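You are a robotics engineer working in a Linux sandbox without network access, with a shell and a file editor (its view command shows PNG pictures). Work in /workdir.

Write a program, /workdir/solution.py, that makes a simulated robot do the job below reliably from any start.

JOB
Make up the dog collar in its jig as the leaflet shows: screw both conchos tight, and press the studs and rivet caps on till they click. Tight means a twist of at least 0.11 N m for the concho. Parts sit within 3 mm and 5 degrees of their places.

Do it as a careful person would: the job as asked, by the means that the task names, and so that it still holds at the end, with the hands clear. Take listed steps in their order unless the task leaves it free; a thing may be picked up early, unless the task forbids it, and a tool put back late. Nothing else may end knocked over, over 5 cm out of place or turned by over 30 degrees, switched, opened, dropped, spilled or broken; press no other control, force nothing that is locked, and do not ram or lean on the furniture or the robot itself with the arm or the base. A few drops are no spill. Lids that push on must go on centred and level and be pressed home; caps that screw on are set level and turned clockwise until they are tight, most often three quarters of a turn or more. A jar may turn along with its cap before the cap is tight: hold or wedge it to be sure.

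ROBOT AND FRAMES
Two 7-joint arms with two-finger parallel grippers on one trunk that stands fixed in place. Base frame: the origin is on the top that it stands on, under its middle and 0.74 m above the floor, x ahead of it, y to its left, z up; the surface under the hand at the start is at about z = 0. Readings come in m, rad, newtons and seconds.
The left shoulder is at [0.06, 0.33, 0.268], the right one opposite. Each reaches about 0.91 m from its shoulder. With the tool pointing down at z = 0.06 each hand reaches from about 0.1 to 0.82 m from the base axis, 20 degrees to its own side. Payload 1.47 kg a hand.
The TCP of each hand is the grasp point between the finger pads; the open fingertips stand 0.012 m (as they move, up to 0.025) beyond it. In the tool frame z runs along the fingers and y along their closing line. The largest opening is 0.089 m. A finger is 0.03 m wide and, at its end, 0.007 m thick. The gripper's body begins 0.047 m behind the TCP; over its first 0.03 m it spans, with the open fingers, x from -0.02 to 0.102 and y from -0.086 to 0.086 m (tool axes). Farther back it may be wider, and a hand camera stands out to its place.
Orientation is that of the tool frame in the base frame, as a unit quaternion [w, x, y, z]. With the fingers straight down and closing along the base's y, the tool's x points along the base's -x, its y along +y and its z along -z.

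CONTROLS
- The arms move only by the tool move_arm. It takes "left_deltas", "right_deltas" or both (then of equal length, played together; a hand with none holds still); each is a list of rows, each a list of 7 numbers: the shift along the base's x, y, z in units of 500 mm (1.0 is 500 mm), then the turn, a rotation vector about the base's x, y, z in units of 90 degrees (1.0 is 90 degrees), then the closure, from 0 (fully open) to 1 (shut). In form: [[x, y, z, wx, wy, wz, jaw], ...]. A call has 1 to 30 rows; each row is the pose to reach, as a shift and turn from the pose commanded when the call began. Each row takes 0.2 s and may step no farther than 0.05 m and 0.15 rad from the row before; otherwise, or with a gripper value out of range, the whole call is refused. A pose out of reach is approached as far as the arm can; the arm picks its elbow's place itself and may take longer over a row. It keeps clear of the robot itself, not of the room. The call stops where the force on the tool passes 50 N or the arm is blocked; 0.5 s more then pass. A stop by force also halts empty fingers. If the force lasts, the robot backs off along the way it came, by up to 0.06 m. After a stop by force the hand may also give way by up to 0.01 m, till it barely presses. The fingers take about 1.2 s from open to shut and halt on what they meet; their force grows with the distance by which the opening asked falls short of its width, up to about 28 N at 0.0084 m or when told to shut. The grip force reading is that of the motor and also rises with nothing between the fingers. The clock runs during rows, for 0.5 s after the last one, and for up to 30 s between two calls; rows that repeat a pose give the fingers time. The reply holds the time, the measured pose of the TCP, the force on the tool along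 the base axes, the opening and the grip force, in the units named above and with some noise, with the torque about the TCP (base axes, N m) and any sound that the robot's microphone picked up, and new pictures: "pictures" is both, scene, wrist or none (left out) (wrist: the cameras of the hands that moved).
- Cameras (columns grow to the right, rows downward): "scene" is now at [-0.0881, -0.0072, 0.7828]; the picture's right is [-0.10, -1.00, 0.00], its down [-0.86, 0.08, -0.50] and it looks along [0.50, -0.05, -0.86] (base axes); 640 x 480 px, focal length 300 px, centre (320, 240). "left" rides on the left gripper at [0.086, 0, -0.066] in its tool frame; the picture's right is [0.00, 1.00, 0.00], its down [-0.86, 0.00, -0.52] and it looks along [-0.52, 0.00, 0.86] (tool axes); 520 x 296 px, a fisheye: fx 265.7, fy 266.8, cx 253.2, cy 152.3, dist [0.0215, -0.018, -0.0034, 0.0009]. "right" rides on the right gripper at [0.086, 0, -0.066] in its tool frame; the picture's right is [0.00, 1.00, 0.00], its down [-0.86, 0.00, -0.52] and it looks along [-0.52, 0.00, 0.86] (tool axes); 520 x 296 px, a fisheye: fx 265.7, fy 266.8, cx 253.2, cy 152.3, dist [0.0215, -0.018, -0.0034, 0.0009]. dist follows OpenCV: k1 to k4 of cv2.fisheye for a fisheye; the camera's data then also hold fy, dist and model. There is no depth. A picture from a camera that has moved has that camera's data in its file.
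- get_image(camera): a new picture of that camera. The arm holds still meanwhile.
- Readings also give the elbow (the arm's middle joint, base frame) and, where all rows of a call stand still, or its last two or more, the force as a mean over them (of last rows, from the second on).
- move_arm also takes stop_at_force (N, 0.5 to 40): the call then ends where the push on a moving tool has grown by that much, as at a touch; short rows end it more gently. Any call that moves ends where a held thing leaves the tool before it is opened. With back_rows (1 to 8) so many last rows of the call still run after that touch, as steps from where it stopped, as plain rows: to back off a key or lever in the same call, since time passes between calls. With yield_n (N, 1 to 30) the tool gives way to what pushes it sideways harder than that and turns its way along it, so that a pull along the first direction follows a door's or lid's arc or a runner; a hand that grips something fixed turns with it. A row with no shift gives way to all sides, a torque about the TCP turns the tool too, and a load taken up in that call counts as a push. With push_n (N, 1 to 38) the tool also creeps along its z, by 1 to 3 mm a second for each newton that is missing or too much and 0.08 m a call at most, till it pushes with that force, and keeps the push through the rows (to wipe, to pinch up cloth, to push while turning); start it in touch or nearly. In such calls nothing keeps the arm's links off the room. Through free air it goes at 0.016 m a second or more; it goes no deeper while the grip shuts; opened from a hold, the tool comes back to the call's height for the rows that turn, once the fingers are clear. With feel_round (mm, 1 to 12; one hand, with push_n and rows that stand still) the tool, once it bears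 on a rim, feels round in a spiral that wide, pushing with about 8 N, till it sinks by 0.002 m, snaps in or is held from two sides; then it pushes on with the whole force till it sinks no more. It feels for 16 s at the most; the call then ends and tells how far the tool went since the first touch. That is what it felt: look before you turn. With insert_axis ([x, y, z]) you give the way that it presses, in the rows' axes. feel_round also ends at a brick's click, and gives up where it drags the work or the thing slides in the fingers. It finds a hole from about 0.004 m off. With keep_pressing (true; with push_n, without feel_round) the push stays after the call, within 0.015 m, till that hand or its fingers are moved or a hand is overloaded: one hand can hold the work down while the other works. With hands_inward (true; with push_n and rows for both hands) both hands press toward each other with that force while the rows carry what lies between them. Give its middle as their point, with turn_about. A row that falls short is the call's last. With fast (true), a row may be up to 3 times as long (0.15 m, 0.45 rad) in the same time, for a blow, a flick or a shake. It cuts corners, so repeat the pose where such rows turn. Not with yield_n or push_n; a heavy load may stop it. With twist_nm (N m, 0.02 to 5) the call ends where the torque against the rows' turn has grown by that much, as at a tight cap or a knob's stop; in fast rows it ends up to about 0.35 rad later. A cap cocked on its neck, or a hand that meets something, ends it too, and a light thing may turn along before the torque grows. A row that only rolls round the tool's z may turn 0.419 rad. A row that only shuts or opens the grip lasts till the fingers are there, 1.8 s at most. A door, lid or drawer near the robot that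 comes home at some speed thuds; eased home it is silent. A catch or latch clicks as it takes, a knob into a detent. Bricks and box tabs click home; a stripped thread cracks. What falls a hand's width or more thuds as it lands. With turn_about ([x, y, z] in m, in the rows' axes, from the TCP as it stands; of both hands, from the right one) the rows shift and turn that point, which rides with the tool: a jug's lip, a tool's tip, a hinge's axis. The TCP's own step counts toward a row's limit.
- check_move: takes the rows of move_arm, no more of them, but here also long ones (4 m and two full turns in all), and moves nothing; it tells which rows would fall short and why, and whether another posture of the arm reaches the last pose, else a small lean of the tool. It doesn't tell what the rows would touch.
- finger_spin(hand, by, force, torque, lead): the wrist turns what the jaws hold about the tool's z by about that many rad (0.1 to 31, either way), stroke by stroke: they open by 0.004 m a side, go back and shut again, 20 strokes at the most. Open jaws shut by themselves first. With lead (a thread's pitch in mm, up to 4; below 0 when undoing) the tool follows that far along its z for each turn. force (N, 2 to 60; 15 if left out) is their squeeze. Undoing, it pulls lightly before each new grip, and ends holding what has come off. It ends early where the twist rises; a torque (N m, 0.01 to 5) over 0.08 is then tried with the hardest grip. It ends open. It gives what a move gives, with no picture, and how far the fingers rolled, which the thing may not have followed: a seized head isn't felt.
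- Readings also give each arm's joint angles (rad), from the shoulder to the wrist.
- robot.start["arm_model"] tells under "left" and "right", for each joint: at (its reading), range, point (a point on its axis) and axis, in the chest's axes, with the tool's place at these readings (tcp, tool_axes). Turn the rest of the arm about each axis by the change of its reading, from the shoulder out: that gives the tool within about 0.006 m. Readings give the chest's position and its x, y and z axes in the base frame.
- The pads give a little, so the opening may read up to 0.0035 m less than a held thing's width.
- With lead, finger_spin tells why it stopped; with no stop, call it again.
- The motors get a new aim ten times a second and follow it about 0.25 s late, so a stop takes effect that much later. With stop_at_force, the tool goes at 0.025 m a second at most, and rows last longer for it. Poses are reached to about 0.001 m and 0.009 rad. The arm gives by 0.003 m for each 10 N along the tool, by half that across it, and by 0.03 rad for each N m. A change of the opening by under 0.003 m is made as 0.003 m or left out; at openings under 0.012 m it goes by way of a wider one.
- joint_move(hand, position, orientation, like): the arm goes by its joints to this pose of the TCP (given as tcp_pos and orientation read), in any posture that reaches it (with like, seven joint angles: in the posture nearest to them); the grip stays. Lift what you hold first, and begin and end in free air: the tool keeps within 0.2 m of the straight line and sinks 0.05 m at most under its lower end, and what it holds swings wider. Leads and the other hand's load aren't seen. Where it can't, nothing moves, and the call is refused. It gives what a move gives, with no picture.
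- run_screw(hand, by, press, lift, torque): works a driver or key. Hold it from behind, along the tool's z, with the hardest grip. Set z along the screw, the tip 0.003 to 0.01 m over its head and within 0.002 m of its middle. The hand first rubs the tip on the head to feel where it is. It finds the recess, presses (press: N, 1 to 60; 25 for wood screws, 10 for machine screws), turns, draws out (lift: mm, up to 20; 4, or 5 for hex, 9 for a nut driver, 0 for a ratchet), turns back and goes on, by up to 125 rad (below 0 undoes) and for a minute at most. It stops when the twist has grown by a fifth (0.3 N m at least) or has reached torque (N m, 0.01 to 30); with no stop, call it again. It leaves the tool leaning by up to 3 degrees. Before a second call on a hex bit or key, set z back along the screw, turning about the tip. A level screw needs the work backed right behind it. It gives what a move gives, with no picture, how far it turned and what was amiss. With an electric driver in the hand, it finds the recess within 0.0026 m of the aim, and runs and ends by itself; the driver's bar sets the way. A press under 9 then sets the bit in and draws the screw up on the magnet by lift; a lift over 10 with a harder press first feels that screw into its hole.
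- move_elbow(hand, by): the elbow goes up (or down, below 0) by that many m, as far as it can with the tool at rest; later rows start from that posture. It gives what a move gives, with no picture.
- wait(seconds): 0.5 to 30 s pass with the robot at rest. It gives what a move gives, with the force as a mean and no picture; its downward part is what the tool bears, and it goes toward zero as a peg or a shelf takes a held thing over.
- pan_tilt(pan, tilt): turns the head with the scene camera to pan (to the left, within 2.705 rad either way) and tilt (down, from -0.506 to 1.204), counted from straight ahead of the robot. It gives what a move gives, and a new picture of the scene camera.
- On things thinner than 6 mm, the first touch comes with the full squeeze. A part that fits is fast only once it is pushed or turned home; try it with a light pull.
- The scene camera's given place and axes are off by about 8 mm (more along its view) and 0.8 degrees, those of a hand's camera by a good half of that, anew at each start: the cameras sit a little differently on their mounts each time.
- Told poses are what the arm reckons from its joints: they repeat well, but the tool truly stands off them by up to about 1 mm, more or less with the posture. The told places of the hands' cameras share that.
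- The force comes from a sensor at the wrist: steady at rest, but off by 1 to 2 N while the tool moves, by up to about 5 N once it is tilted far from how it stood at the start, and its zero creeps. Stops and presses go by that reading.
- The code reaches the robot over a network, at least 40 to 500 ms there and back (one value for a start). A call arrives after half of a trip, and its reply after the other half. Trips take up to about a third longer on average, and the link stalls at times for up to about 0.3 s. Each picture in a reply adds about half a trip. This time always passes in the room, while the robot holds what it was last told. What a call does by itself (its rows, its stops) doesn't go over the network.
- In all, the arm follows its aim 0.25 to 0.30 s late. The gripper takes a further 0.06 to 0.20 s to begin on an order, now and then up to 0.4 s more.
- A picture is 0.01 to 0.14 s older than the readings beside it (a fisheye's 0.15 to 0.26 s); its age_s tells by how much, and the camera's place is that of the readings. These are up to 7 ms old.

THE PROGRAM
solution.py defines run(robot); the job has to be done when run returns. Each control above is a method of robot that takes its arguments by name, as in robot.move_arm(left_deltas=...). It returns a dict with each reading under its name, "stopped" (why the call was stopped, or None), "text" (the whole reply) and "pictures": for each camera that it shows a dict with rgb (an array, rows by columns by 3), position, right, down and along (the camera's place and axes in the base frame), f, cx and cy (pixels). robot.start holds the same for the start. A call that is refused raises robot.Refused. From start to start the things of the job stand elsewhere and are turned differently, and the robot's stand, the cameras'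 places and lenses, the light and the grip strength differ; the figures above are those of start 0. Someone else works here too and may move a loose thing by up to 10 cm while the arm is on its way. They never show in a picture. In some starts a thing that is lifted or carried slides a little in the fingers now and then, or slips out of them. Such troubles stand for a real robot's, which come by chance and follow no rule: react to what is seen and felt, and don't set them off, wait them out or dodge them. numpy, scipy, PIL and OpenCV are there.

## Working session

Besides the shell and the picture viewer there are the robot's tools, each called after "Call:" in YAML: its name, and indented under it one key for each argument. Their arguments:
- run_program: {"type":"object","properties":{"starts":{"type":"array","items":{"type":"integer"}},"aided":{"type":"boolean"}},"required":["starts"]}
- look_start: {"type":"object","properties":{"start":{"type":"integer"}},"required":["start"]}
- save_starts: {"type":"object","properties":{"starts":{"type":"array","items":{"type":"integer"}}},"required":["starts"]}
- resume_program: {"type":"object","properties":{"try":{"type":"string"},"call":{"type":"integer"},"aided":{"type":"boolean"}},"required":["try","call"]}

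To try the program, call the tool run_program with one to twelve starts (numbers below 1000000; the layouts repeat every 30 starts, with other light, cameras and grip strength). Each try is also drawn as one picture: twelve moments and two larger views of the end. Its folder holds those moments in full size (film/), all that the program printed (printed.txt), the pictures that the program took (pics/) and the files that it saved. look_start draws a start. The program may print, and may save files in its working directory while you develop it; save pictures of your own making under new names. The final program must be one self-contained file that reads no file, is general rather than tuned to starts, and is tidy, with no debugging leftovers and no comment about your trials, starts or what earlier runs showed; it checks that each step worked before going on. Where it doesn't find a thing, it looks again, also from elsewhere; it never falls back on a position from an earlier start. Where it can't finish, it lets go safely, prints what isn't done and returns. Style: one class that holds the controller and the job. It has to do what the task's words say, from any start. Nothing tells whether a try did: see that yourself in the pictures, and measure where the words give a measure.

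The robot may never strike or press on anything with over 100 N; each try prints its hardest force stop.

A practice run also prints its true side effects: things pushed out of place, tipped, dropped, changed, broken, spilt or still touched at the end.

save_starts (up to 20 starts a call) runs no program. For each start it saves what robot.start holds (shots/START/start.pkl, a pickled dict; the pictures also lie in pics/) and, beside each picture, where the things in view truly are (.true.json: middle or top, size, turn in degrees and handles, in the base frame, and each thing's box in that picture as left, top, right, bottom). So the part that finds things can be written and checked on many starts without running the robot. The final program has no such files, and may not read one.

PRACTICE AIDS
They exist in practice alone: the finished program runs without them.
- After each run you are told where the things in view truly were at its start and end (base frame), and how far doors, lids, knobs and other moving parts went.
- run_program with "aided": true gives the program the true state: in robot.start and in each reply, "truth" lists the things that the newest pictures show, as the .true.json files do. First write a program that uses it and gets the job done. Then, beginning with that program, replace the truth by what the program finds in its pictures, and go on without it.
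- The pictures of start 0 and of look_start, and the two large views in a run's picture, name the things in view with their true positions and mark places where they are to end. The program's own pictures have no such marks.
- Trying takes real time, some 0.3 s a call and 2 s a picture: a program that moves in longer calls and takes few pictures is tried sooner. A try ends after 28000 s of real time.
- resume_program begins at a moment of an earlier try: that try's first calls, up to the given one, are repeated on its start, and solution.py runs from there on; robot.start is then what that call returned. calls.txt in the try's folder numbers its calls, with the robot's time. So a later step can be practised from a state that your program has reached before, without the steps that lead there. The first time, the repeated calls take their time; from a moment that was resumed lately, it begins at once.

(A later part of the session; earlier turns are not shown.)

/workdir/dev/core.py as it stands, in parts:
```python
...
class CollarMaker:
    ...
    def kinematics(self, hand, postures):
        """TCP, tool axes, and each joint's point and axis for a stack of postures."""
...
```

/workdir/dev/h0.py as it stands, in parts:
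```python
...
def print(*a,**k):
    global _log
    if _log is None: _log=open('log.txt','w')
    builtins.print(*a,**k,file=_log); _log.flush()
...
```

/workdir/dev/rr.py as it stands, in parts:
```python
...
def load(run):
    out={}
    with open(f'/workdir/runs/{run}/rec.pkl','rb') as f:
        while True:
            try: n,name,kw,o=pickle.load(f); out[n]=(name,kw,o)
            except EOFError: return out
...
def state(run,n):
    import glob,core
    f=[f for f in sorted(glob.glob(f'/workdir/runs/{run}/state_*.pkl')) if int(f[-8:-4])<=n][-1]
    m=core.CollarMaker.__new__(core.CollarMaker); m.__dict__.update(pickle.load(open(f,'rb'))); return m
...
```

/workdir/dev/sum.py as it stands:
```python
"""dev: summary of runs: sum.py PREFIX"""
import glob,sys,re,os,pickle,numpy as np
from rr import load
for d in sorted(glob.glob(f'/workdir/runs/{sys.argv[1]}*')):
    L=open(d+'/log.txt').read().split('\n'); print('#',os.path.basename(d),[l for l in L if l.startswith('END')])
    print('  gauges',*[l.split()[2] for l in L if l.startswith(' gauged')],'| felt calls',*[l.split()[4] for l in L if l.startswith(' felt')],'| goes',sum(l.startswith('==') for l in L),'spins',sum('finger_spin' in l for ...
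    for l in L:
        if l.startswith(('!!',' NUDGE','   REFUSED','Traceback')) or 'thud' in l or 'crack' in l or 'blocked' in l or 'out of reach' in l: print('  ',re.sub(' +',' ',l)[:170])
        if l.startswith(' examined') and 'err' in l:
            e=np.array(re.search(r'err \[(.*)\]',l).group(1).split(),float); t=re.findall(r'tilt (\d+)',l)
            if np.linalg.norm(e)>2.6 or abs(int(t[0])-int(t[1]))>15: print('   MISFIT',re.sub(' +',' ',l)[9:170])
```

Call:
run_program:
  starts: [147,121,152,123,124,126,127,130,133,134,135,139]
  aided: true

```text
start 147: the program ran to its end; ended at 1543 s after 739 calls; force stops 0; side effects: none; picture: runs/021_start147/film.png
truly, at the start (base frame, m): tan face strap middle [0.413, -0.005, 0.024], turned -90.0 degrees; brass collar plate middle [0.338, 0.07, 0.022], turned -90.0 degrees; red rosette middle [0.338, -0.105, 0.023], turned -90.0 degrees; red rosette middle [0.338, -0.165, 0.023], turned -90.0 degrees; lead ring tab middle [0.411, 0.257, 0.036], turned -90.0 degrees; rivet cap middle [0.489, 0.054, 0.006], turned -1.0 degrees; rivet cap middle [0.481, 0.114, 0.006], turned -111.0 degrees; concho middle [0.489, -0.085, 0.007], turned -78.0 degrees; concho middle [0.268, -0.372, 0.007], turned -112.0 degrees; cone stud middle [0.315, 0.343, 0.007], turned 116.0 degrees; cone stud middle [0.459, 0.156, 0.007], turned -61.0 degrees; cone stud middle [0.502, 0.252, 0.007], turned -133.0 degrees; cone stud middle [0.377, -0.349, 0.009], turned -117.0 degrees; cone stud middle [0.418, -0.317, 0.019], turned 113.0 degrees; cone stud middle [0.343, -0.221, 0.019], turned 126.0 degrees; collar leaflet middle [0.604, -0.039, 0.133], turned -91.0 degrees
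truly, at the end (base frame, m): tan face strap middle [0.259, 0.008, 0.018], turned -90.0 degrees; brass collar plate middle [0.259, 0.008, 0.021], turned -90.0 degrees; red rosette middle [0.26, 0.103, 0.021], turned -105.0 degrees; red rosette middle [0.26, -0.088, 0.021], turned -91.0 degrees; lead ring tab middle [0.26, 0.183, 0.034], turned -91.0 degrees; rivet cap middle [0.26, -0.017, 0.028], turned -25.0 degrees; rivet cap middle [0.26, 0.031, 0.028], turned 172.0 degrees; concho middle [0.26, 0.103, 0.029], turned -158.0 degrees; concho middle [0.26, -0.089, 0.029], turned 45.0 degrees; cone stud middle [0.26, 0.173, 0.033], turned 19.0 degrees; cone stud middle [0.26, 0.141, 0.029], turned 177.0 degrees; cone stud middle [0.26, 0.065, 0.029], turned -124.0 degrees; cone stud middle [0.26, -0.051, 0.029], turned -41.0 degrees; cone stud middle [0.26, -0.159, 0.029], turned -1.0 degrees; cone stud middle [0.26, -0.127, 0.029], turned -114.0 degrees; clamp bolt middle [0.255, -0.574, 0.03], turned -36.0 degrees
Setback: the part slipped out of the fingers.
The collar is made up.

start 121: the program ran to its end; ended at 1306 s after 606 calls; force stops 0; side effects: none; picture: runs/021_start121/film.png
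truly, at the start (base frame, m): tan face strap middle [0.363, -0.055, 0.024], turned -90.0 degrees; brass collar plate middle [0.288, 0.02, 0.022], turned -90.0 degrees; red rosette middle [0.288, -0.155, 0.023], turned -90.0 degrees; red rosette middle [0.288, -0.215, 0.023], turned -90.0 degrees; lead ring tab middle [0.361, 0.207, 0.036], turned -90.0 degrees; rivet cap middle [0.441, 0.093, 0.006], turned -99.0 degrees; rivet cap middle [0.305, 0.113, 0.018], turned 4.0 degrees; concho middle [0.425, -0.187, 0.007], turned 152.0 degrees; concho middle [0.266, -0.314, 0.019], turned -10.0 degrees; cone stud middle [0.375, 0.254, 0.019], turned -11.0 degrees; cone stud middle [0.428, -0.049, 0.007], turned -93.0 degrees; cone stud middle [0.433, -0.137, 0.007], turned 134.0 degrees; cone stud middle [0.258, -0.257, 0.019], turned -89.0 degrees; cone stud middle [0.279, -0.377, 0.019], turned 65.0 degrees; cone stud middle [0.22, -0.375, 0.019], turned -162.0 degrees; collar leaflet middle [0.583, -0.07, 0.133], turned -92.0 degrees
truly, at the end (base frame, m): tan face strap middle [0.209, -0.043, 0.018], turned -90.0 degrees; brass collar plate middle [0.209, -0.043, 0.021], turned -90.0 degrees; red rosette middle [0.209, 0.053, 0.021], turned -90.0 degrees; red rosette middle [0.21, -0.139, 0.021], turned -91.0 degrees; lead ring tab middle [0.209, 0.133, 0.034], turned -91.0 degrees; rivet cap middle [0.21, -0.067, 0.028], turned -136.0 degrees; rivet cap middle [0.21, -0.019, 0.028], turned -56.0 degrees; concho middle [0.209, 0.053, 0.029], turned 63.0 degrees; concho middle [0.21, -0.139, 0.029], turned -150.0 degrees; cone stud middle [0.209, 0.123, 0.033], turned 22.0 degrees; cone stud middle [0.209, 0.091, 0.029], turned 44.0 degrees; cone stud middle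 [0.21, 0.015, 0.029], turned -13.0 degrees; cone stud middle [0.21, -0.101, 0.029], turned -63.0 degrees; cone stud middle [0.21, -0.209, 0.029], turned -145.0 degrees; cone stud middle [0.21, -0.177, 0.029], turned -23.0 degrees; clamp bolt middle [0.205, -0.624, 0.03], turned -36.0 degrees
Setback: the stud is not where it was expected.
The collar is made up.

start 152: the program ran to its end; ended at 2116 s after 768 calls; force stops 0; side effects: none; picture: runs/021_start152/film.png
truly, at the start (base frame, m): tan face strap middle [0.363, -0.055, 0.024], turned -90.0 degrees; brass collar plate middle [0.288, 0.02, 0.022], turned -90.0 degrees; red rosette middle [0.288, -0.155, 0.023], turned -90.0 degrees; red rosette middle [0.288, -0.215, 0.023], turned -90.0 degrees; lead ring tab middle [0.361, 0.207, 0.036], turned -90.0 degrees; rivet cap middle [0.411, -0.046, 0.006], turned -87.0 degrees; rivet cap middle [0.413, 0.017, 0.006], turned -143.0 degrees; concho middle [0.409, -0.166, 0.012], turned -92.0 degrees; concho middle [0.27, -0.368, 0.019], turned -93.0 degrees; cone stud middle [0.213, 0.267, 0.019], turned -79.0 degrees; cone stud middle [0.288, 0.19, 0.021], turned 90.0 degrees; cone stud middle [0.429, 0.188, 0.007], turned -36.0 degrees; cone stud middle [0.422, -0.273, 0.006], turned -3.0 degrees; cone stud middle [0.394, -0.397, 0.007], turned -22.0 degrees; cone stud middle [0.267, -0.331, 0.019], turned 25.0 degrees; collar leaflet middle [0.572, 0.034, 0.133], turned -89.0 degrees
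truly, at the end (base frame, m): tan face strap middle [0.209, -0.042, 0.018], turned -90.0 degrees; brass collar plate middle [0.209, -0.042, 0.021], turned -90.0 degrees; red rosette middle [0.209, 0.053, 0.021], turned -90.0 degrees; red rosette middle [0.209, -0.139, 0.021], turned -87.0 degrees; lead ring tab middle [0.209, 0.134, 0.034], turned -90.0 degrees; rivet cap middle [0.209, -0.067, 0.028], turned 128.0 degrees; concho middle [0.209, 0.053, 0.029], turned -103.0 degrees; concho middle [0.209, -0.139, 0.029], turned -94.0 degrees; cone stud middle [0.209, -0.177, 0.029], turned -32.0 degrees; cone stud middle [0.209, -0.209, 0.029], turned 125.0 degrees; cone stud middle [0.209, -0.101, 0.029], turned -58.0 degrees; clamp bolt middle [0.205, -0.624, 0.03], turned -36.0 degrees; red sewing spool middle [0.25, -0.48, 0.022], turned -90.0 degrees; blue sewing spool middle [0.18, -0.48, 0.022], turned -90.0 degrees; spool washer middle [0.27, -0.558, 0.019], turned -90.0 degrees; cream sewing spool middle [0.32, -0.48, 0.022], turned -90.0 degrees
Setback: no hand can get there.
Setback: no hand can get there.
Setback: no hand can get there.
Setback: the concho is not where it was expected.
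Setback: no clear route for the left arm.
Setback: no clear route for the left arm.
Setback: no clear route for the left arm.
Setback: no clear route for the left arm.
Setback: no clear route for the left arm.
Setback: no clear route for the left arm.
Setback: no clear route for the left arm.
Setback: no clear route for the left arm.
Setback: no clear route for the left arm.
Setback: no clear route for the left arm.
Setback: no clear route for the left arm.
The collar is made up.

start 123: the program ran to its end; ended at 1555 s after 720 calls; force stops 0; side effects: none; picture: runs/021_start123/film.png
truly, at the start (base frame, m): tan face strap middle [0.363, -0.055, 0.024], turned -90.0 degrees; brass collar plate middle [0.288, 0.02, 0.022], turned -90.0 degrees; red rosette middle [0.288, -0.155, 0.023], turned -90.0 degrees; red rosette middle [0.288, -0.215, 0.023], turned -90.0 degrees; lead ring tab middle [0.361, 0.207, 0.036], turned -90.0 degrees; rivet cap middle [0.461, 0.203, 0.006], turned -157.0 degrees; rivet cap middle [0.413, 0.086, 0.006], turned 100.0 degrees; concho middle [0.439, -0.082, 0.007], turned 102.0 degrees; concho middle [0.395, -0.405, 0.007], turned -67.0 degrees; cone stud middle [0.426, 0.271, 0.007], turned -137.0 degrees; cone stud middle [0.408, 0.155, 0.007], turned -72.0 degrees; cone stud middle [0.305, 0.097, 0.019], turned 32.0 degrees; cone stud middle [0.271, -0.257, 0.019], turned -179.0 degrees; cone stud middle [0.224, -0.45, 0.007], turned -114.0 degrees; cone stud middle [0.319, -0.298, 0.019], turned -122.0 degrees; collar leaflet middle [0.55, -0.109, 0.133], turned -90.0 degrees
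truly, at the end (base frame, m): tan face strap middle [0.21, -0.042, 0.018], turned -90.0 degrees; brass collar plate middle [0.209, -0.043, 0.021], turned -90.0 degrees; red rosette middle [0.21, 0.054, 0.021], turned -90.0 degrees; red rosette middle [0.21, -0.139, 0.021], turned -89.0 degrees; lead ring tab middle [0.381, 0.204, 0.031], turned -90.0 degrees; rivet cap middle [0.21, -0.067, 0.028], turned 152.0 degrees; rivet cap middle [0.21, -0.019, 0.028], turned 27.0 degrees; concho middle [0.21, 0.053, 0.029], turned 25.0 degrees; concho middle [0.21, -0.139, 0.029], turned -155.0 degrees; cone stud middle [0.21, 0.091, 0.029], turned -118.0 degrees; cone stud middle [0.285, -0.197, 0.018], turned 38.0 degrees; cone stud middle [0.21, 0.015, 0.029], turned 77.0 degrees; cone stud middle [0.21, -0.101, 0.029], turned 1.0 degrees; cone stud middle [0.224, -0.45, 0.007], turned -114.0 degrees; cone stud middle [0.21, -0.177, 0.029], turned -99.0 degrees; collar board middle [0.28, -0.055, 0.013], turned -90.0 degrees
Setback: the part slipped out of the fingers.
Setback: the part slipped out of the fingers.
Setback: the tab is not to be seen.
Setback: no hand can get there.
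Setback: no hand can get there.
Setback: no hand can get there.
Setback: no hand can get there.
Setback: no hand can get there.
Setback: no hand can get there.
Setback: no hand can get there.
Setback: no hand can get there.
Setback: no hand can get there.
Setback: no hand can get there.
Setback: the stud on post 10 is not fast.
Setback: the part slipped out of the fingers.
DEV ABORT

start 124: the program ran to its end; ended at 1414 s after 621 calls; force stops 0; side effects: none; picture: runs/021_start124/film.png
truly, at the start (base frame, m): tan face strap middle [0.413, -0.005, 0.024], turned -90.0 degrees; brass collar plate middle [0.338, 0.07, 0.022], turned -90.0 degrees; red rosette middle [0.338, -0.105, 0.023], turned -90.0 degrees; red rosette middle [0.338, -0.165, 0.023], turned -90.0 degrees; lead ring tab middle [0.411, 0.257, 0.036], turned -90.0 degrees; rivet cap middle [0.503, -0.107, 0.006], turned 18.0 degrees; rivet cap middle [0.366, 0.173, 0.018], turned -131.0 degrees; concho middle [0.36, -0.005, 0.019], turned -163.0 degrees; concho middle [0.459, -0.254, 0.013], turned 40.0 degrees; cone stud middle [0.265, 0.336, 0.006], turned 145.0 degrees; cone stud middle [0.458, 0.161, 0.007], turned 73.0 degrees; cone stud middle [0.499, 0.014, 0.007], turned -44.0 degrees; cone stud middle [0.466, -0.312, 0.009], turned -19.0 degrees; cone stud middle [0.41, -0.295, 0.019], turned -137.0 degrees; cone stud middle [0.4, -0.255, 0.021], turned 90.0 degrees; collar board middle [0.33, -0.005, 0.013], turned -90.0 degrees
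truly, at the end (base frame, m): tan face strap middle [0.26, 0.008, 0.018], turned -90.0 degrees; brass collar plate middle [0.259, 0.007, 0.021], turned -90.0 degrees; red rosette middle [0.26, 0.103, 0.021], turned -90.0 degrees; red rosette middle [0.261, -0.089, 0.021], turned -90.0 degrees; lead ring tab middle [0.26, 0.182, 0.034], turned -90.0 degrees; rivet cap middle [0.26, -0.017, 0.028], turned 56.0 degrees; rivet cap middle [0.26, 0.031, 0.028], turned 145.0 degrees; concho middle [0.26, 0.103, 0.029], turned -106.0 degrees; concho middle [0.26, -0.089, 0.029], turned 40.0 degrees; cone stud middle [0.26, 0.065, 0.029], turned -138.0 degrees; cone stud middle [0.26, -0.159, 0.029], turned 154.0 degrees; cone stud middle [0.26, 0.141, 0.029], turned 85.0 degrees; cone stud middle [0.26, -0.051, 0.029], turned -114.0 degrees; cone stud middle [0.26, -0.127, 0.029], turned 84.0 degrees; cone stud middle [0.26, 0.173, 0.033], turned 45.0 degrees; clamp bolt middle [0.255, -0.574, 0.03], turned -36.0 degrees
The collar is made up.

start 126: the program ran to its end; ended at 1440 s after 685 calls; force stops 0; side effects: none; picture: runs/021_start126/film.png
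truly, at the start (base frame, m): tan face strap middle [0.413, -0.005, 0.024], turned -90.0 degrees; brass collar plate middle [0.338, 0.07, 0.022], turned -90.0 degrees; red rosette middle [0.338, -0.105, 0.023], turned -90.0 degrees; red rosette middle [0.338, -0.165, 0.023], turned -90.0 degrees; lead ring tab middle [0.411, 0.257, 0.036], turned -90.0 degrees; rivet cap middle [0.48, -0.064, 0.006], turned -92.0 degrees; rivet cap middle [0.464, -0.149, 0.006], turned 7.0 degrees; concho middle [0.488, 0.112, 0.007], turned -64.0 degrees; concho middle [0.46, -0.272, 0.007], turned -38.0 degrees; cone stud middle [0.461, 0.334, 0.007], turned 38.0 degrees; cone stud middle [0.486, 0.171, 0.007], turned -121.0 degrees; cone stud middle [0.337, 0.247, 0.019], turned 113.0 degrees; cone stud middle [0.337, -0.351, 0.006], turned -8.0 degrees; cone stud middle [0.372, -0.304, 0.019], turned 159.0 degrees; cone stud middle [0.358, -0.355, 0.007], turned 94.0 degrees; collar leaflet middle [0.632, -0.052, 0.133], turned -92.0 degrees
truly, at the end (base frame, m): tan face strap middle [0.26, 0.007, 0.018], turned -90.0 degrees; brass collar plate middle [0.261, 0.007, 0.021], turned -90.0 degrees; red rosette middle [0.261, 0.102, 0.021], turned -90.0 degrees; red rosette middle [0.26, -0.089, 0.021], turned -89.0 degrees; lead ring tab middle [0.261, 0.182, 0.034], turned -91.0 degrees; rivet cap middle [0.26, 0.031, 0.028], turned -88.0 degrees; rivet cap middle [0.26, -0.017, 0.028], turned 42.0 degrees; concho middle [0.26, 0.103, 0.029], turned -122.0 degrees; concho middle [0.26, -0.089, 0.029], turned 50.0 degrees; cone stud middle [0.26, -0.159, 0.029], turned -91.0 degrees; cone stud middle [0.26, -0.051, 0.029], turned 21.0 degrees; clamp bolt middle [0.255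, -0.574, 0.03], turned -36.0 degrees; blue sewing spool middle [0.23, -0.43, 0.022], turned -90.0 degrees; spool washer middle [0.32, -0.508, 0.019], turned -90.0 degrees; spool washer middle [0.32, -0.565, 0.019], turned -90.0 degrees; bolt rest middle [0.285, -0.565, 0.016], turned -90.0 degrees
Setback: the fingers did not close on the part as planned.
Setback: the cap is not where it was expected.
Setback: the stud is not where it was expected.
The collar is made up.

start 127: the program ran to its end; ended at 1904 s after 970 calls; force stops 0; side effects: none; picture: runs/021_start127/film.png
truly, at the start (base frame, m): tan face strap middle [0.363, -0.105, 0.024], turned -90.0 degrees; brass collar plate middle [0.288, -0.03, 0.022], turned -90.0 degrees; red rosette middle [0.288, -0.205, 0.023], turned -90.0 degrees; red rosette middle [0.288, -0.265, 0.023], turned -90.0 degrees; lead ring tab middle [0.361, 0.157, 0.036], turned -90.0 degrees; rivet cap middle [0.405, 0.152, 0.006], turned 18.0 degrees; rivet cap middle [0.46, -0.213, 0.006], turned 75.0 degrees; concho middle [0.423, 0.042, 0.007], turned -137.0 degrees; concho middle [0.351, -0.392, 0.019], turned 37.0 degrees; cone stud middle [0.277, 0.241, 0.007], turned 159.0 degrees; cone stud middle [0.437, -0.159, 0.007], turned 39.0 degrees; cone stud middle [0.429, -0.069, 0.007], turned 159.0 degrees; cone stud middle [0.248, -0.452, 0.007], turned -179.0 degrees; cone stud middle [0.337, -0.453, 0.009], turned -97.0 degrees; cone stud middle [0.38, -0.334, 0.019], turned -155.0 degrees; collar leaflet middle [0.586, -0.009, 0.133], turned -89.0 degrees
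truly, at the end (base frame, m): tan face strap middle [0.21, -0.093, 0.018], turned -90.0 degrees; brass collar plate middle [0.21, -0.094, 0.021], turned -90.0 degrees; red rosette middle [0.211, 0.003, 0.021], turned -83.0 degrees; red rosette middle [0.21, -0.189, 0.021], turned -91.0 degrees; lead ring tab middle [0.21, 0.084, 0.034], turned -92.0 degrees; rivet cap middle [0.21, -0.117, 0.028], turned -127.0 degrees; rivet cap middle [0.21, -0.069, 0.028], turned 58.0 degrees; concho middle [0.21, 0.003, 0.029], turned 120.0 degrees; concho middle [0.21, -0.189, 0.029], turned 62.0 degrees; cone stud middle [0.21, 0.073, 0.033], turned 146.0 degrees; cone stud middle [0.21, -0.035, 0.029], turned -141.0 degrees; cone stud middle [0.21, 0.041, 0.029], turned 10.0 degrees; cone stud middle [0.339, -0.065, 0.021], turned 23.0 degrees; cone stud middle [0.21, -0.227, 0.029], turned -87.0 degrees; cone stud middle [0.21, -0.151, 0.029], turned 45.0 degrees; red sewing spool middle [0.25, -0.53, 0.022], turned -90.0 degrees
Setback: no clear route for the left arm.
Setback: no clear route for the left arm.
Not done: stud on post 10.

start 130: the program ran to its end; ended at 1622 s after 661 calls; force stops 0; side effects: none; picture: runs/021_start130/film.png
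truly, at the start (base frame, m): tan face strap middle [0.413, -0.105, 0.024], turned -90.0 degrees; brass collar plate middle [0.338, -0.03, 0.022], turned -90.0 degrees; red rosette middle [0.338, -0.205, 0.023], turned -90.0 degrees; red rosette middle [0.338, -0.265, 0.023], turned -90.0 degrees; lead ring tab middle [0.411, 0.157, 0.036], turned -90.0 degrees; rivet cap middle [0.358, 0.068, 0.018], turned 89.0 degrees; rivet cap middle [0.307, 0.019, 0.018], turned 92.0 degrees; concho middle [0.464, -0.304, 0.007], turned -44.0 degrees; concho middle [0.419, -0.356, 0.019], turned 24.0 degrees; cone stud middle [0.291, 0.243, 0.006], turned 107.0 degrees; cone stud middle [0.491, 0.003, 0.007], turned 94.0 degrees; cone stud middle [0.463, -0.07, 0.007], turned -75.0 degrees; cone stud middle [0.316, -0.329, 0.019], turned -34.0 degrees; cone stud middle [0.406, -0.406, 0.019], turned 106.0 degrees; cone stud middle [0.338, -0.398, 0.019], turned 42.0 degrees; collar board middle [0.33, -0.105, 0.013], turned -90.0 degrees
truly, at the end (base frame, m): tan face strap middle [0.261, -0.092, 0.018], turned -90.0 degrees; brass collar plate middle [0.259, -0.092, 0.021], turned -90.0 degrees; red rosette middle [0.26, 0.004, 0.021], turned -90.0 degrees; red rosette middle [0.26, -0.189, 0.021], turned -81.0 degrees; lead ring tab middle [0.259, 0.083, 0.034], turned -91.0 degrees; rivet cap middle [0.26, -0.116, 0.028], turned 125.0 degrees; rivet cap middle [0.26, -0.068, 0.028], turned 26.0 degrees; concho middle [0.26, 0.004, 0.029], turned -126.0 degrees; concho middle [0.26, -0.188, 0.029], turned -32.0 degrees; cone stud middle [0.26, -0.258, 0.029], turned 92.0 degrees; cone stud middle [0.26, -0.226, 0.029], turned -130.0 degrees; cone stud middle [0.26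, -0.15, 0.029], turned -90.0 degrees; blue sewing spool middle [0.23, -0.53, 0.022], turned -90.0 degrees; red sewing spool middle [0.3, -0.53, 0.022], turned -90.0 degrees; clamp bolt middle [0.255, -0.674, 0.03], turned -36.0 degrees; spool washer middle [0.32, -0.608, 0.019], turned -90.0 degrees
Setback: the stud is not where it was expected.
The collar is made up.

start 133: the program ran to its end; ended at 2179 s after 1004 calls; force stops 0; side effects: none; picture: runs/021_start133/film.png
truly, at the start (base frame, m): tan face strap middle [0.363, -0.105, 0.024], turned -90.0 degrees; brass collar plate middle [0.288, -0.03, 0.022], turned -90.0 degrees; red rosette middle [0.288, -0.205, 0.023], turned -90.0 degrees; red rosette middle [0.288, -0.265, 0.023], turned -90.0 degrees; lead ring tab middle [0.361, 0.157, 0.036], turned -90.0 degrees; rivet cap middle [0.307, -0.107, 0.018], turned 129.0 degrees; rivet cap middle [0.324, -0.041, 0.018], turned -75.0 degrees; concho middle [0.425, -0.241, 0.007], turned 78.0 degrees; concho middle [0.348, -0.346, 0.019], turned -11.0 degrees; cone stud middle [0.234, 0.221, 0.019], turned 105.0 degrees; cone stud middle [0.439, 0.02, 0.007], turned -18.0 degrees; cone stud middle [0.43, -0.038, 0.007], turned -144.0 degrees; cone stud middle [0.298, -0.368, 0.019], turned 93.0 degrees; cone stud middle [0.41, -0.323, 0.007], turned -174.0 degrees; cone stud middle [0.396, -0.421, 0.019], turned 78.0 degrees; collar leaflet middle [0.579, -0.039, 0.133], turned -93.0 degrees
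truly, at the end (base frame, m): tan face strap middle [0.21, -0.093, 0.018], turned -90.0 degrees; brass collar plate middle [0.209, -0.093, 0.021], turned -90.0 degrees; red rosette middle [0.21, 0.004, 0.021], turned -92.0 degrees; red rosette middle [0.21, -0.19, 0.021], turned -90.0 degrees; lead ring tab middle [0.21, 0.083, 0.034], turned -90.0 degrees; rivet cap middle [0.21, -0.069, 0.028], turned 117.0 degrees; rivet cap middle [0.21, -0.117, 0.028], turned -169.0 degrees; concho middle [0.21, 0.003, 0.029], turned 144.0 degrees; concho middle [0.21, -0.189, 0.029], turned -124.0 degrees; cone stud middle [0.21, 0.073, 0.033], turned 38.0 degrees; cone stud middle [0.21, 0.041, 0.029], turned 41.0 degrees; cone stud middle [0.21, -0.035, 0.029], turned -23.0 degrees; cone stud middle [0.21, -0.151, 0.029], turned -113.0 degrees; cone stud middle [0.21, -0.227, 0.029], turned -16.0 degrees; cone stud middle [0.374, -0.049, 0.021], turned -96.0 degrees; red sewing spool middle [0.25, -0.53, 0.022], turned -90.0 degrees
Setback: the cap is not where it was expected.
Setback: the cap is not where it was expected.
Setback: no clear route for the left arm.
Setback: no clear route for the left arm.
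Not done: stud on post 10.

start 134: the program ran to its end; ended at 1405 s after 606 calls; force stops 0; side effects: none; picture: runs/021_start134/film.png
truly, at the start (base frame, m): tan face strap middle [0.413, -0.005, 0.024], turned -90.0 degrees; brass collar plate middle [0.338, 0.07, 0.022], turned -90.0 degrees; red rosette middle [0.338, -0.105, 0.023], turned -90.0 degrees; red rosette middle [0.338, -0.165, 0.023], turned -90.0 degrees; lead ring tab middle [0.411, 0.257, 0.036], turned -90.0 degrees; rivet cap middle [0.33, 0.211, 0.018], turned 77.0 degrees; rivet cap middle [0.482, 0.081, 0.006], turned 165.0 degrees; concho middle [0.345, -0.047, 0.019], turned -22.0 degrees; concho middle [0.437, -0.252, 0.019], turned -155.0 degrees; cone stud middle [0.377, 0.304, 0.019], turned -53.0 degrees; cone stud middle [0.372, 0.065, 0.019], turned 147.0 degrees; cone stud middle [0.457, 0.162, 0.007], turned 177.0 degrees; cone stud middle [0.317, -0.305, 0.019], turned 25.0 degrees; cone stud middle [0.373, -0.26, 0.019], turned -153.0 degrees; cone stud middle [0.335, -0.344, 0.007], turned -77.0 degrees; collar leaflet middle [0.603, -0.029, 0.133], turned -93.0 degrees
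truly, at the end (base frame, m): tan face strap middle [0.259, 0.008, 0.018], turned -90.0 degrees; brass collar plate middle [0.259, 0.007, 0.021], turned -90.0 degrees; red rosette middle [0.259, 0.103, 0.021], turned -91.0 degrees; red rosette middle [0.259, -0.089, 0.021], turned -90.0 degrees; lead ring tab middle [0.26, 0.183, 0.034], turned -90.0 degrees; rivet cap middle [0.26, -0.017, 0.028], turned 83.0 degrees; rivet cap middle [0.26, 0.031, 0.028], turned 177.0 degrees; concho middle [0.259, 0.103, 0.029], turned -41.0 degrees; concho middle [0.26, -0.089, 0.029], turned -163.0 degrees; cone stud middle [0.26, 0.065, 0.029], turned -46.0 degrees; cone stud middle [0.26, -0.051, 0.029], turned 139.0 degrees; cone stud middle [0.26, -0.159, 0.029], turned 8.0 degrees; clamp bolt middle [0.255, -0.574, 0.03], turned -36.0 degrees; blue sewing spool middle [0.23, -0.43, 0.022], turned -90.0 degrees; spool washer middle [0.32, -0.508, 0.019], turned -90.0 degrees; spool washer middle [0.32, -0.565, 0.019], turned -90.0 degrees
The collar is made up.

start 135: the program ran to its end; ended at 1435 s after 684 calls; force stops 0; side effects: none; picture: runs/021_start135/film.png
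truly, at the start (base frame, m): tan face strap middle [0.363, -0.055, 0.024], turned -90.0 degrees; brass collar plate middle [0.288, 0.02, 0.022], turned -90.0 degrees; red rosette middle [0.288, -0.155, 0.023], turned -90.0 degrees; red rosette middle [0.288, -0.215, 0.023], turned -90.0 degrees; lead ring tab middle [0.361, 0.207, 0.036], turned -90.0 degrees; rivet cap middle [0.446, 0.122, 0.006], turned -168.0 degrees; rivet cap middle [0.449, -0.003, 0.006], turned 93.0 degrees; concho middle [0.269, -0.072, 0.019], turned -94.0 degrees; concho middle [0.358, -0.335, 0.019], turned 48.0 degrees; cone stud middle [0.411, 0.282, 0.007], turned 80.0 degrees; cone stud middle [0.318, 0.156, 0.019], turned 96.0 degrees; cone stud middle [0.439, 0.079, 0.007], turned 10.0 degrees; cone stud middle [0.258, -0.358, 0.019], turned 1.0 degrees; cone stud middle [0.324, -0.402, 0.007], turned -49.0 degrees; cone stud middle [0.397, -0.367, 0.019], turned -89.0 degrees; cream sewing spool middle [0.32, -0.48, 0.022], turned -90.0 degrees
truly, at the end (base frame, m): tan face strap middle [0.209, -0.043, 0.018], turned -90.0 degrees; brass collar plate middle [0.209, -0.043, 0.021], turned -90.0 degrees; red rosette middle [0.21, 0.052, 0.021], turned -90.0 degrees; red rosette middle [0.21, -0.14, 0.021], turned -81.0 degrees; lead ring tab middle [0.209, 0.132, 0.034], turned -91.0 degrees; rivet cap middle [0.21, -0.067, 0.028], turned -138.0 degrees; rivet cap middle [0.21, -0.019, 0.028], turned -10.0 degrees; concho middle [0.21, 0.053, 0.029], turned -43.0 degrees; concho middle [0.21, -0.139, 0.029], turned -134.0 degrees; cone stud middle [0.21, 0.015, 0.029], turned -167.0 degrees; cone stud middle [0.21, -0.101, 0.029], turned -179.0 degrees; cone stud middle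 [0.21, -0.177, 0.029], turned 49.0 degrees; cone stud middle [0.21, -0.209, 0.029], turned 121.0 degrees; clamp bolt middle [0.205, -0.624, 0.03], turned -36.0 degrees; red sewing spool middle [0.25, -0.48, 0.022], turned -90.0 degrees; blue sewing spool middle [0.18, -0.48, 0.022], turned -90.0 degrees
Setback: the fingers did not close on the part as planned.
Setback: the concho is not where it was expected.
Setback: the stud on post 1 is not fast.
Setback: the part slipped out of the fingers.
The collar is made up.

start 139: the program ran to its end; ended at 1367 s after 575 calls; force stops 0; side effects: none; picture: runs/021_start139/film.png
truly, at the start (base frame, m): tan face strap middle [0.363, 0.045, 0.024], turned -90.0 degrees; brass collar plate middle [0.288, 0.12, 0.022], turned -90.0 degrees; red rosette middle [0.288, -0.055, 0.023], turned -90.0 degrees; red rosette middle [0.288, -0.115, 0.023], turned -90.0 degrees; lead ring tab middle [0.361, 0.307, 0.036], turned -90.0 degrees; rivet cap middle [0.428, 0.098, 0.006], turned 127.0 degrees; rivet cap middle [0.414, 0.134, 0.006], turned -1.0 degrees; concho middle [0.288, -0.001, 0.019], turned 90.0 degrees; concho middle [0.338, -0.185, 0.019], turned 7.0 degrees; cone stud middle [0.32, 0.312, 0.019], turned -73.0 degrees; cone stud middle [0.288, 0.29, 0.021], turned 90.0 degrees; cone stud middle [0.442, 0.222, 0.007], turned 96.0 degrees; cone stud middle [0.354, -0.296, 0.006], turned 100.0 degrees; cone stud middle [0.388, -0.229, 0.019], turned -14.0 degrees; cone stud middle [0.243, -0.275, 0.019], turned 58.0 degrees; collar leaflet middle [0.57, 0.047, 0.133], turned -89.0 degrees
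truly, at the end (base frame, m): tan face strap middle [0.21, 0.057, 0.018], turned -90.0 degrees; brass collar plate middle [0.21, 0.056, 0.021], turned -90.0 degrees; red rosette middle [0.21, 0.152, 0.021], turned -91.0 degrees; red rosette middle [0.21, -0.04, 0.021], turned -91.0 degrees; lead ring tab middle [0.21, 0.232, 0.034], turned -89.0 degrees; rivet cap middle [0.21, 0.081, 0.028], turned 132.0 degrees; rivet cap middle [0.21, 0.033, 0.028], turned -92.0 degrees; concho middle [0.21, 0.153, 0.029], turned 2.0 degrees; concho middle [0.21, -0.039, 0.029], turned -4.0 degrees; cone stud middle [0.21, 0.191, 0.029], turned 178.0 degrees; cone stud middle [0.21, 0.223, 0.033], turned -168.0 degrees; cone stud middle [0.21, 0.115, 0.029], turned 10.0 degrees; cone stud middle [0.21, -0.109, 0.029], turned 110.0 degrees; cone stud middle [0.21, -0.001, 0.029], turned 178.0 degrees; cone stud middle [0.21, -0.077, 0.029], turned -32.0 degrees; clamp bolt middle [0.205, -0.524, 0.03], turned -36.0 degrees
The collar is made up.
```

```bash
cd /workdir/dev; ./py sum.py 021 | grep -v "REFUSED" | cut -c1-165 | awk '{k=$0; sub(/SETBACK [0-9]+/,"",k); if(k!=p) print; p=k}'
```

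```text
# 021_start121 ['END 606 1306.0 182.778341875']
  gauges -0.1 0.0 0.4 0.9 0.6 0.0 0.4 0.5 0.2 0.3 | felt calls 2 2 2 2 2 2 2 2 2 2 2 2 2 2 8 | goes 24 spins 4
   !! SETBACK 279 fasten examine examine the stud is not where it was expected
# 021_start123 ['END 720 1555.4 239.538368646']
  gauges 0.4 0.8 0.6 0.6 0.6 0.4 0.4 0.3 0.1 | felt calls 2 2 2 2 2 2 2 2 2 2 2 2 2 | goes 39 spins 4
   !! SETBACK 257 fasten take_part take_part move command the part slipped out of the fingers
   !! SETBACK 301 lay seat_flat travel swing command the part slipped out of the fingers
   !! SETBACK 318 lay find_flat find_flat the tab is not to be seen
   !! SETBACK 322 lay take_flat plan_flat choose no hand can get there
   !! GAVE UP tab
   !! SETBACK 340 fasten take_part take_part plan_part choose no hand can get there
    NUDGE 566 <stud [ 223.7 -449.9 6.9] tilt 89 az 154 q 0.45 d 0.28>
   !! SETBACK 566 fasten nudge nudge choose no hand can get there
   !! SETBACK 573 fasten take_part take_part plan_part choose no hand can get there
    NUDGE 588 <stud [408.5 154.5 6.8] tilt 90 az -71 q 0.52 d 0.44>
   !! SETBACK 705 fasten the stud on post 10 is not fast
   !! SETBACK 720 fasten set_down travel swing command the part slipped out of the fingers
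   !! DEV ABORT
# 021_start124 ['END 621 1413.9 175.528844319']
  gauges 0.0 0.0 0.4 0.5 0.7 0.5 0.3 0.4 0.5 0.2 | felt calls 2 2 2 2 5 2 5 2 2 2 2 2 2 2 2 | goes 24 spins 4
   MISFIT  231 <concho [ 456.2 -253.8 8.7] tilt 144 az -176 q 0.55 d 0.34> TRUE concho [ 459. -254. 13.] tilt 37 yaw 40.0 err [-2.8 0.2 -4.3]
# 021_start126 ['END 685 1439.8 212.110826488']
  gauges 0.1 0.1 0.5 0.7 0.7 0.2 0.2 0.3 0.3 0.3 | felt calls 2 2 2 2 2 2 2 2 8 2 2 2 2 2 2 | goes 27 spins 4
   !! SETBACK 128 fasten take_part take_part close_on close_on the fingers did not close on the part as planned
   !! SETBACK 141 fasten examine examine the cap is not where it was expected
   !! SETBACK 586 fasten examine examine the stud is not where it was expected
# 021_start127 ['END 970 1904.0 276.083954753']
  gauges -0.3 0.2 0.6 0.9 0.6 0.4 0.5 0.3 0.4 | felt calls 2 2 2 2 2 2 2 2 8 2 2 2 2 2 | goes 43 spins 4
    . 589 move_arm [ 206. -227. 72.7] [0.7, 0.6, 0.4] left hand out of reach, approached as far as the arm can: row 1 (row 1: the arm would meet the other arm; short
   !! SETBACK 630 fasten put_on travel no clear route for the left arm
   !! GAVE UP stud on post 10
# 021_start130 ['END 661 1621.3 196.787528555']
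  gauges 0.1 -0.1 0.9 0.7 0.7 0.3 -0.1 0.0 -0.1 0.4 | felt calls 2 2 2 2 2 2 2 2 2 2 2 2 2 2 2 | goes 26 spins 4
   !! SETBACK 582 fasten examine examine the stud is not where it was expected
# 021_start133 ['END 1004 2178.9 375.822515036']
  gauges 0.1 -0.1 0.9 0.4 0.5 0.5 0.3 -0.2 0.2 | felt calls 2 2 2 2 2 2 2 2 2 2 2 2 2 2 | goes 44 spins 4
   !! SETBACK 96 fasten examine examine the cap is not where it was expected
    . 615 move_arm [ 205.9 -226.9 73.5] [0.6, 0.9, -0.4] left hand out of reach, approached as far as the arm can: row 1 (row 1: the arm would meet the other arm; sh
   !! SETBACK 656 fasten put_on travel no clear route for the left arm
   !! GAVE UP stud on post 10
# 021_start134 ['END 606 1405.1 159.052352915']
  gauges 0.2 -0.1 0.7 0.5 0.6 0.3 0.5 0.2 0.0 0.2 | felt calls 2 2 2 2 2 2 5 2 2 2 2 2 2 2 2 | goes 24 spins 4
# 021_start135 ['END 684 1435.0 199.014493812']
  gauges 0.5 0.1 0.7 1.0 0.8 0.5 0.0 0.5 0.4 -0.1 0.3 | felt calls 2 2 2 2 2 2 2 2 2 2 2 2 2 2 2 2 | goes 28 spins 4
   !! SETBACK 174 fasten take_part take_part close_on close_on the fingers did not close on the part as planned
   !! SETBACK 187 fasten examine examine the concho is not where it was expected
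   !! SETBACK 340 fasten the stud on post 1 is not fast
   !! SETBACK 549 fasten put_on travel swing command the part slipped out of the fingers
# 021_start139 ['END 575 1366.4 176.009982019']
  gauges 0.2 0.0 1.0 0.7 0.4 0.6 0.0 0.3 -0.1 0.2 | felt calls 2 2 2 2 2 2 2 2 2 2 2 2 2 2 2 | goes 22 spins 4
# 021_start147 ['END 739 1542.7 205.356038003']
  gauges 0.0 0.0 0.5 0.9 0.7 0.0 0.1 0.4 1.9 -0.1 | felt calls 2 5 2 2 2 2 11 2 2 2 2 2 2 2 2 | goes 28 spins 4
   !! SETBACK 486 fasten put_on travel swing command the part slipped out of the fingers
# 021_start152 ['END 768 2115.5 314.882594683']
  gauges 0.1 0.1 0.6 0.9 0.4 0.2 0.1 0.1 0.2 0.4 | felt calls 2 2 2 2 2 2 2 2 8 2 2 2 2 2 2 | goes 33 spins 4
   !! SETBACK 168 fasten take_part take_part plan_part choose no hand can get there
    NUDGE 249 <concho [ 270.1 -367.9 19. ] tilt 0 az 173 q 0.77 d 0.36>
    . 255 move_arm [ 271.3 -363.5 49.8] [0.9, 1.7, 3.9] left hand out of reach, approached as far as the arm can: row 5 (row 5: the arm is stretched; short by 0.004 
    NUDGE 264 <concho [ 270.3 -367.8 19.4] tilt 2 az -135 q 0.78 d 0.44>
    . 272 move_arm [ 272.2 -362.4 50.1] [0.1, -0.4, 0.3] left hand out of reach, approached as far as the arm can: row 5 (row 5: the arm is stretched; short by 0.004
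   !! SETBACK 281 fasten take_part take_part plan_part choose no hand can get there
   !! SETBACK 293 fasten examine examine the concho is not where it was expected
    NUDGE 325 <concho [ 269.8 -367.7 19.6] tilt 3 az -33 q 0.70 d 0.36>
   !! SETBACK 350 fasten put_on travel no clear route for the left arm
```

```bash
cd /workdir/dev; ./lg 021_start127 1 900 170 | grep -A24 -m1 "stud on post 10"
```

```text
== 589 t=1251 cpu=178 fasten stud on post 10
 examined 596 <stud [248. -452.9 6.8] tilt 90 az -176 q 0.35 d 0.31> TRUE stud [248. -452. 7.] tilt 90 yaw -179.0 err [0. -0.9 -0.2]
 closed 602 right aim [245.5 -452.1 28.6] at [246. -452.2 29.3] x [-0.98, -0.07, 0.17] width 13.9 for 13.6
 holds [-6. 0. 21.8] [0.98, 0.0, 0.17] direct False margin 5.0
 let go 607 at [370.6 -46.2 37.1] lean 68 <stud [375.3 -63.5 20. ] tilt 32 az -75 q 0.35 d 0.31> F [1.2, 0.0, 0.4]
== 608 t=1290 cpu=186 fasten stud on post 10
 examined 615 <stud [373.7 -58.1 21.1] tilt 1 az -79 q 0.32 d 0.45> TRUE stud [374. -58. 21.] tilt 0 yaw 105.0 err [-0.3 -0.1 0.1]
 closed 622 left aim [374.1 -57.3 38.5] at [374. -57.1 38.4] x [-0.56, -0.83, 0.0] width 13.9 for 13.6
 holds [0.1 0. 17.3] [0.0, 0.0, -1.0] direct True margin 9.0
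 REFUSED 624 joint_move it found no way there; nothing moved
 REFUSED 626 joint_move it found no way there; nothing moved
 REFUSED 628 joint_move it found no way there; nothing moved
 REFUSED 630 joint_move it found no way there; nothing moved
!! SETBACK 630 fasten put_on travel no clear route for the left arm
 let go 634 at [351.6 -49. 38.7] lean 0 <stud [351.5 -49.1 20. ] tilt 0 az 86 q 0.32 d 0.45> F [0.8, -0.1, 0.7]
== 636 t=1335 cpu=191 fasten stud on post 10
 examined 642 <stud [351.4 -49.4 21. ] tilt 0 az -171 q 0.44 d 0.28> TRUE stud [351. -50. 21.] tilt 0 yaw 94.0 err [0.4 0.6 0. ]
 closed 648 left aim [351.4 -49.2 38.4] at [351.4 -49.5 38. ] x [0.81, -0.58, 0.0] width 13.9 for 13.6
 holds [-0.2 0. 17. ] [0.0, 0.0, -1.0] direct True margin 9.0
 REFUSED 651 joint_move it found no way there; nothing moved
 REFUSED 653 joint_move it found no way there; nothing moved
 REFUSED 655 joint_move it found no way there; nothing moved
 REFUSED 656 joint_move it found no way there; nothing moved
!! SETBACK 656 fasten put_on travel no clear route for the left arm
 let go 660 at [363.7 -48.5 38.2] lean 0 <stud [363.7 -48.4 20. ] tilt 0 az 150 q 0.44 d 0.28> F [0.8, -0.2, 0.6]
```

```bash
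cd /workdir/dev; cat > jm.py <<'E'
from rr import *
from core import *
np.set_printoptions(precision=2,suppress=True,linewidth=200)
run=sys.argv[1]; R=load(run); m=state(run,200)
for r in sys.argv[2:]:
    a,b=map(int,r.split('-'))
    for n in range(a,b+1):
        name,kw,o=R[n]
        if name=='joint_move':
            h=kw['hand']; q=np.array(kw['like']); tcp,T,pts,_=m.kinematics(h,q[None])
            print(n,h[0],tcp[0].round(),q,'hd',int(np.degrees(np.arctan2(T[0,1,0],T[0,0,0]))),'lean',int(np.degrees(np.arcsin(T[0,2,0]))),'wrist',pts[0,5].round(),'REFUSED'*('refused' in o))
        elif 'out of reach' in o['text']: print(n,[l for l in o['text'].split('\n') if 'reach' in l],o['left_joint angles'],o['right_joint angles'])
    print()
E
./py jm.py 021_start127 572-590 622-631 649-657; ./py jm.py 021_start133 600-616;  ./py - <<'E'
from rr import *
from core import *
m=state('021_start127',200)
np.set_printoptions(precision=3,suppress=True,linewidth=200)
for k,v in m.arms['right'].items(): print(k,np.array(v).round(3).tolist())
q=np.zeros((1,7)); tcp,T,pts,ax=m.kinematics('right',q); print(tcp,pts.round(),ax.round(2))
E
```

```text
589 ['left hand out of reach, approached as far as the arm can: row 1 (row 1: the arm would meet the other arm; short by 0.004 m and 0.0 rad)'] [1.262, 0.536, 0.059, 1.777, -0.042, 0.831, -0.225] [-0.866, -0.82, -0.009, 2.641, -0.009, 1.319, -0.791]
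590 l [219. 522. 250.] [-0.88 -0.82 -0.    2.64 -0.    1.32 -0.22] hd 37 lean 0 wrist [170. 463. 497.] 

624 l [ 211. -259.  120.] [ 0.59  0.86  1.03  1.53 -0.77  1.2  -2.95] hd 90 lean 0 wrist [ 225. -184.  367.] REFUSED
625 l [374. -57. 120.] [ 0.89  0.23 -0.    2.09  0.    0.83 -1.28] hd -124 lean 0 wrist [326.   3. 367.] 
626 l [ 211. -259.  120.] [ 0.59  0.86  1.03  1.53 -0.77  1.2  -2.95] hd 90 lean 0 wrist [ 225. -184.  367.] REFUSED
627 l [ 276. -161.  200.] [ 1.17  0.32 -0.    1.69 -0.04  1.23 -2.35] hd 157 lean 2 wrist [ 248. -117.  453.] 
628 l [ 211. -259.   73.] [ 0.64  0.88  0.92  1.57 -0.76  1.09 -2.95] hd 90 lean 0 wrist [ 225. -184.  320.] REFUSED
629 l [350. -57. 200.] [ 0.93  0.07 -0.    2.04  0.    1.03 -1.24] hd -124 lean 0 wrist [305.   4. 447.] 
630 l [ 211. -259.   73.] [ 0.64  0.88  0.92  1.57 -0.76  1.09 -2.95] hd 90 lean 0 wrist [ 225. -184.  320.] REFUSED
631 l [351. -48.  73.] [ 0.92  0.26  0.    2.2  -0.    0.68 -1.44] hd -135 lean 0 wrist [305.  12. 320.] 

650 l [351. -49. 120.] [0.92 0.17 0.   2.17 0.01 0.81 0.29] hd -35 lean 0 wrist [305.  11. 367.] 
651 l [ 211. -258.  120.] [ 0.59  0.86  1.03  1.53 -0.77  1.2  -2.95] hd 90 lean 0 wrist [ 225. -184.  367.] REFUSED
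652 l [ 264. -155.  200.] [ 1.19  0.29  0.    1.73 -0.05  1.22 -1.57] hd -159 lean -2 wrist [ 236. -113.  453.] 
653 l [ 211. -258.   73.] [ 0.64  0.88  0.92  1.57 -0.76  1.08 -2.95] hd 90 lean 0 wrist [ 225. -184.  320.] REFUSED
654 l [350. -49. 200.] [0.92 0.05 0.   2.06 0.   1.03 0.29] hd -35 lean 0 wrist [305.  11. 447.] 
655 l [ 211. -258.   73.] [ 0.64  0.88  0.92  1.57 -0.76  1.08 -2.95] hd 90 lean 0 wrist [ 225. -184.  320.] REFUSED
656 l [ 211. -258.   73.] [ 0.64  0.88  0.92  1.57 -0.76  1.08 -2.95] hd 90 lean 0 wrist [ 225. -184.  320.] REFUSED
657 l [363. -48.  73.] [ 0.9   0.28 -0.    2.17 -0.    0.69 -0.15] hd -60 lean 0 wrist [316.  11. 320.] 

600 l [ 210. -228.   73.] [ 1.31  0.54 -0.    1.77 -0.    0.84 -0.26] hd -89 lean 0 wrist [ 190. -154.  320.] 
615 ['left hand out of reach, approached as far as the arm can: row 1 (row 1: the arm would meet the other arm; short by 0.004 m and 0.0 rad)'] [1.269, 0.532, 0.052, 1.78, -0.037, 0.827, -0.225] [-0.827, -0.822, -0.042, 2.641, -0.03, 1.321, -2.37]
616 l [219. 522. 250.] [-0.88 -0.82 -0.    2.64 -0.    1.32 -0.23] hd 37 lean 0 wrist [170. 463. 497.] 

at [-0.965, -0.678, 0.557, 2.186, 0.338, 1.556, 2.623]
range [[-3.054, 3.054], [-2.025, 2.059], [-3.054, 3.054], [-0.052, 3.159], [-3.054, 3.054], [-1.658, 3.107], [-3.054, 3.054]]
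point [[0.06, -0.33, 0.0], [0.06, -0.33, 0.0], [-0.045, -0.179, 0.228], [-0.002, -0.192, 0.256], [0.309, -0.34, 0.324], [0.309, -0.34, 0.324], [0.375, -0.377, 0.227]]
axis [[0.0, 0.0, 1.0], [0.822, 0.569, 0.0], [-0.357, 0.516, 0.779], [0.464, 0.822, -0.332], [0.868, -0.496, -0.014], [0.496, 0.868, -0.0], [0.0, -0.0, -1.0]]Traceback (most recent call last):
  File "<stdin>", line 5, in <module>
numpy._core._exceptions._UFuncOutputCastingError: Cannot cast ufunc 'multiply' output from dtype('float64') to dtype('bool') with casting rule 'same_kind'
```

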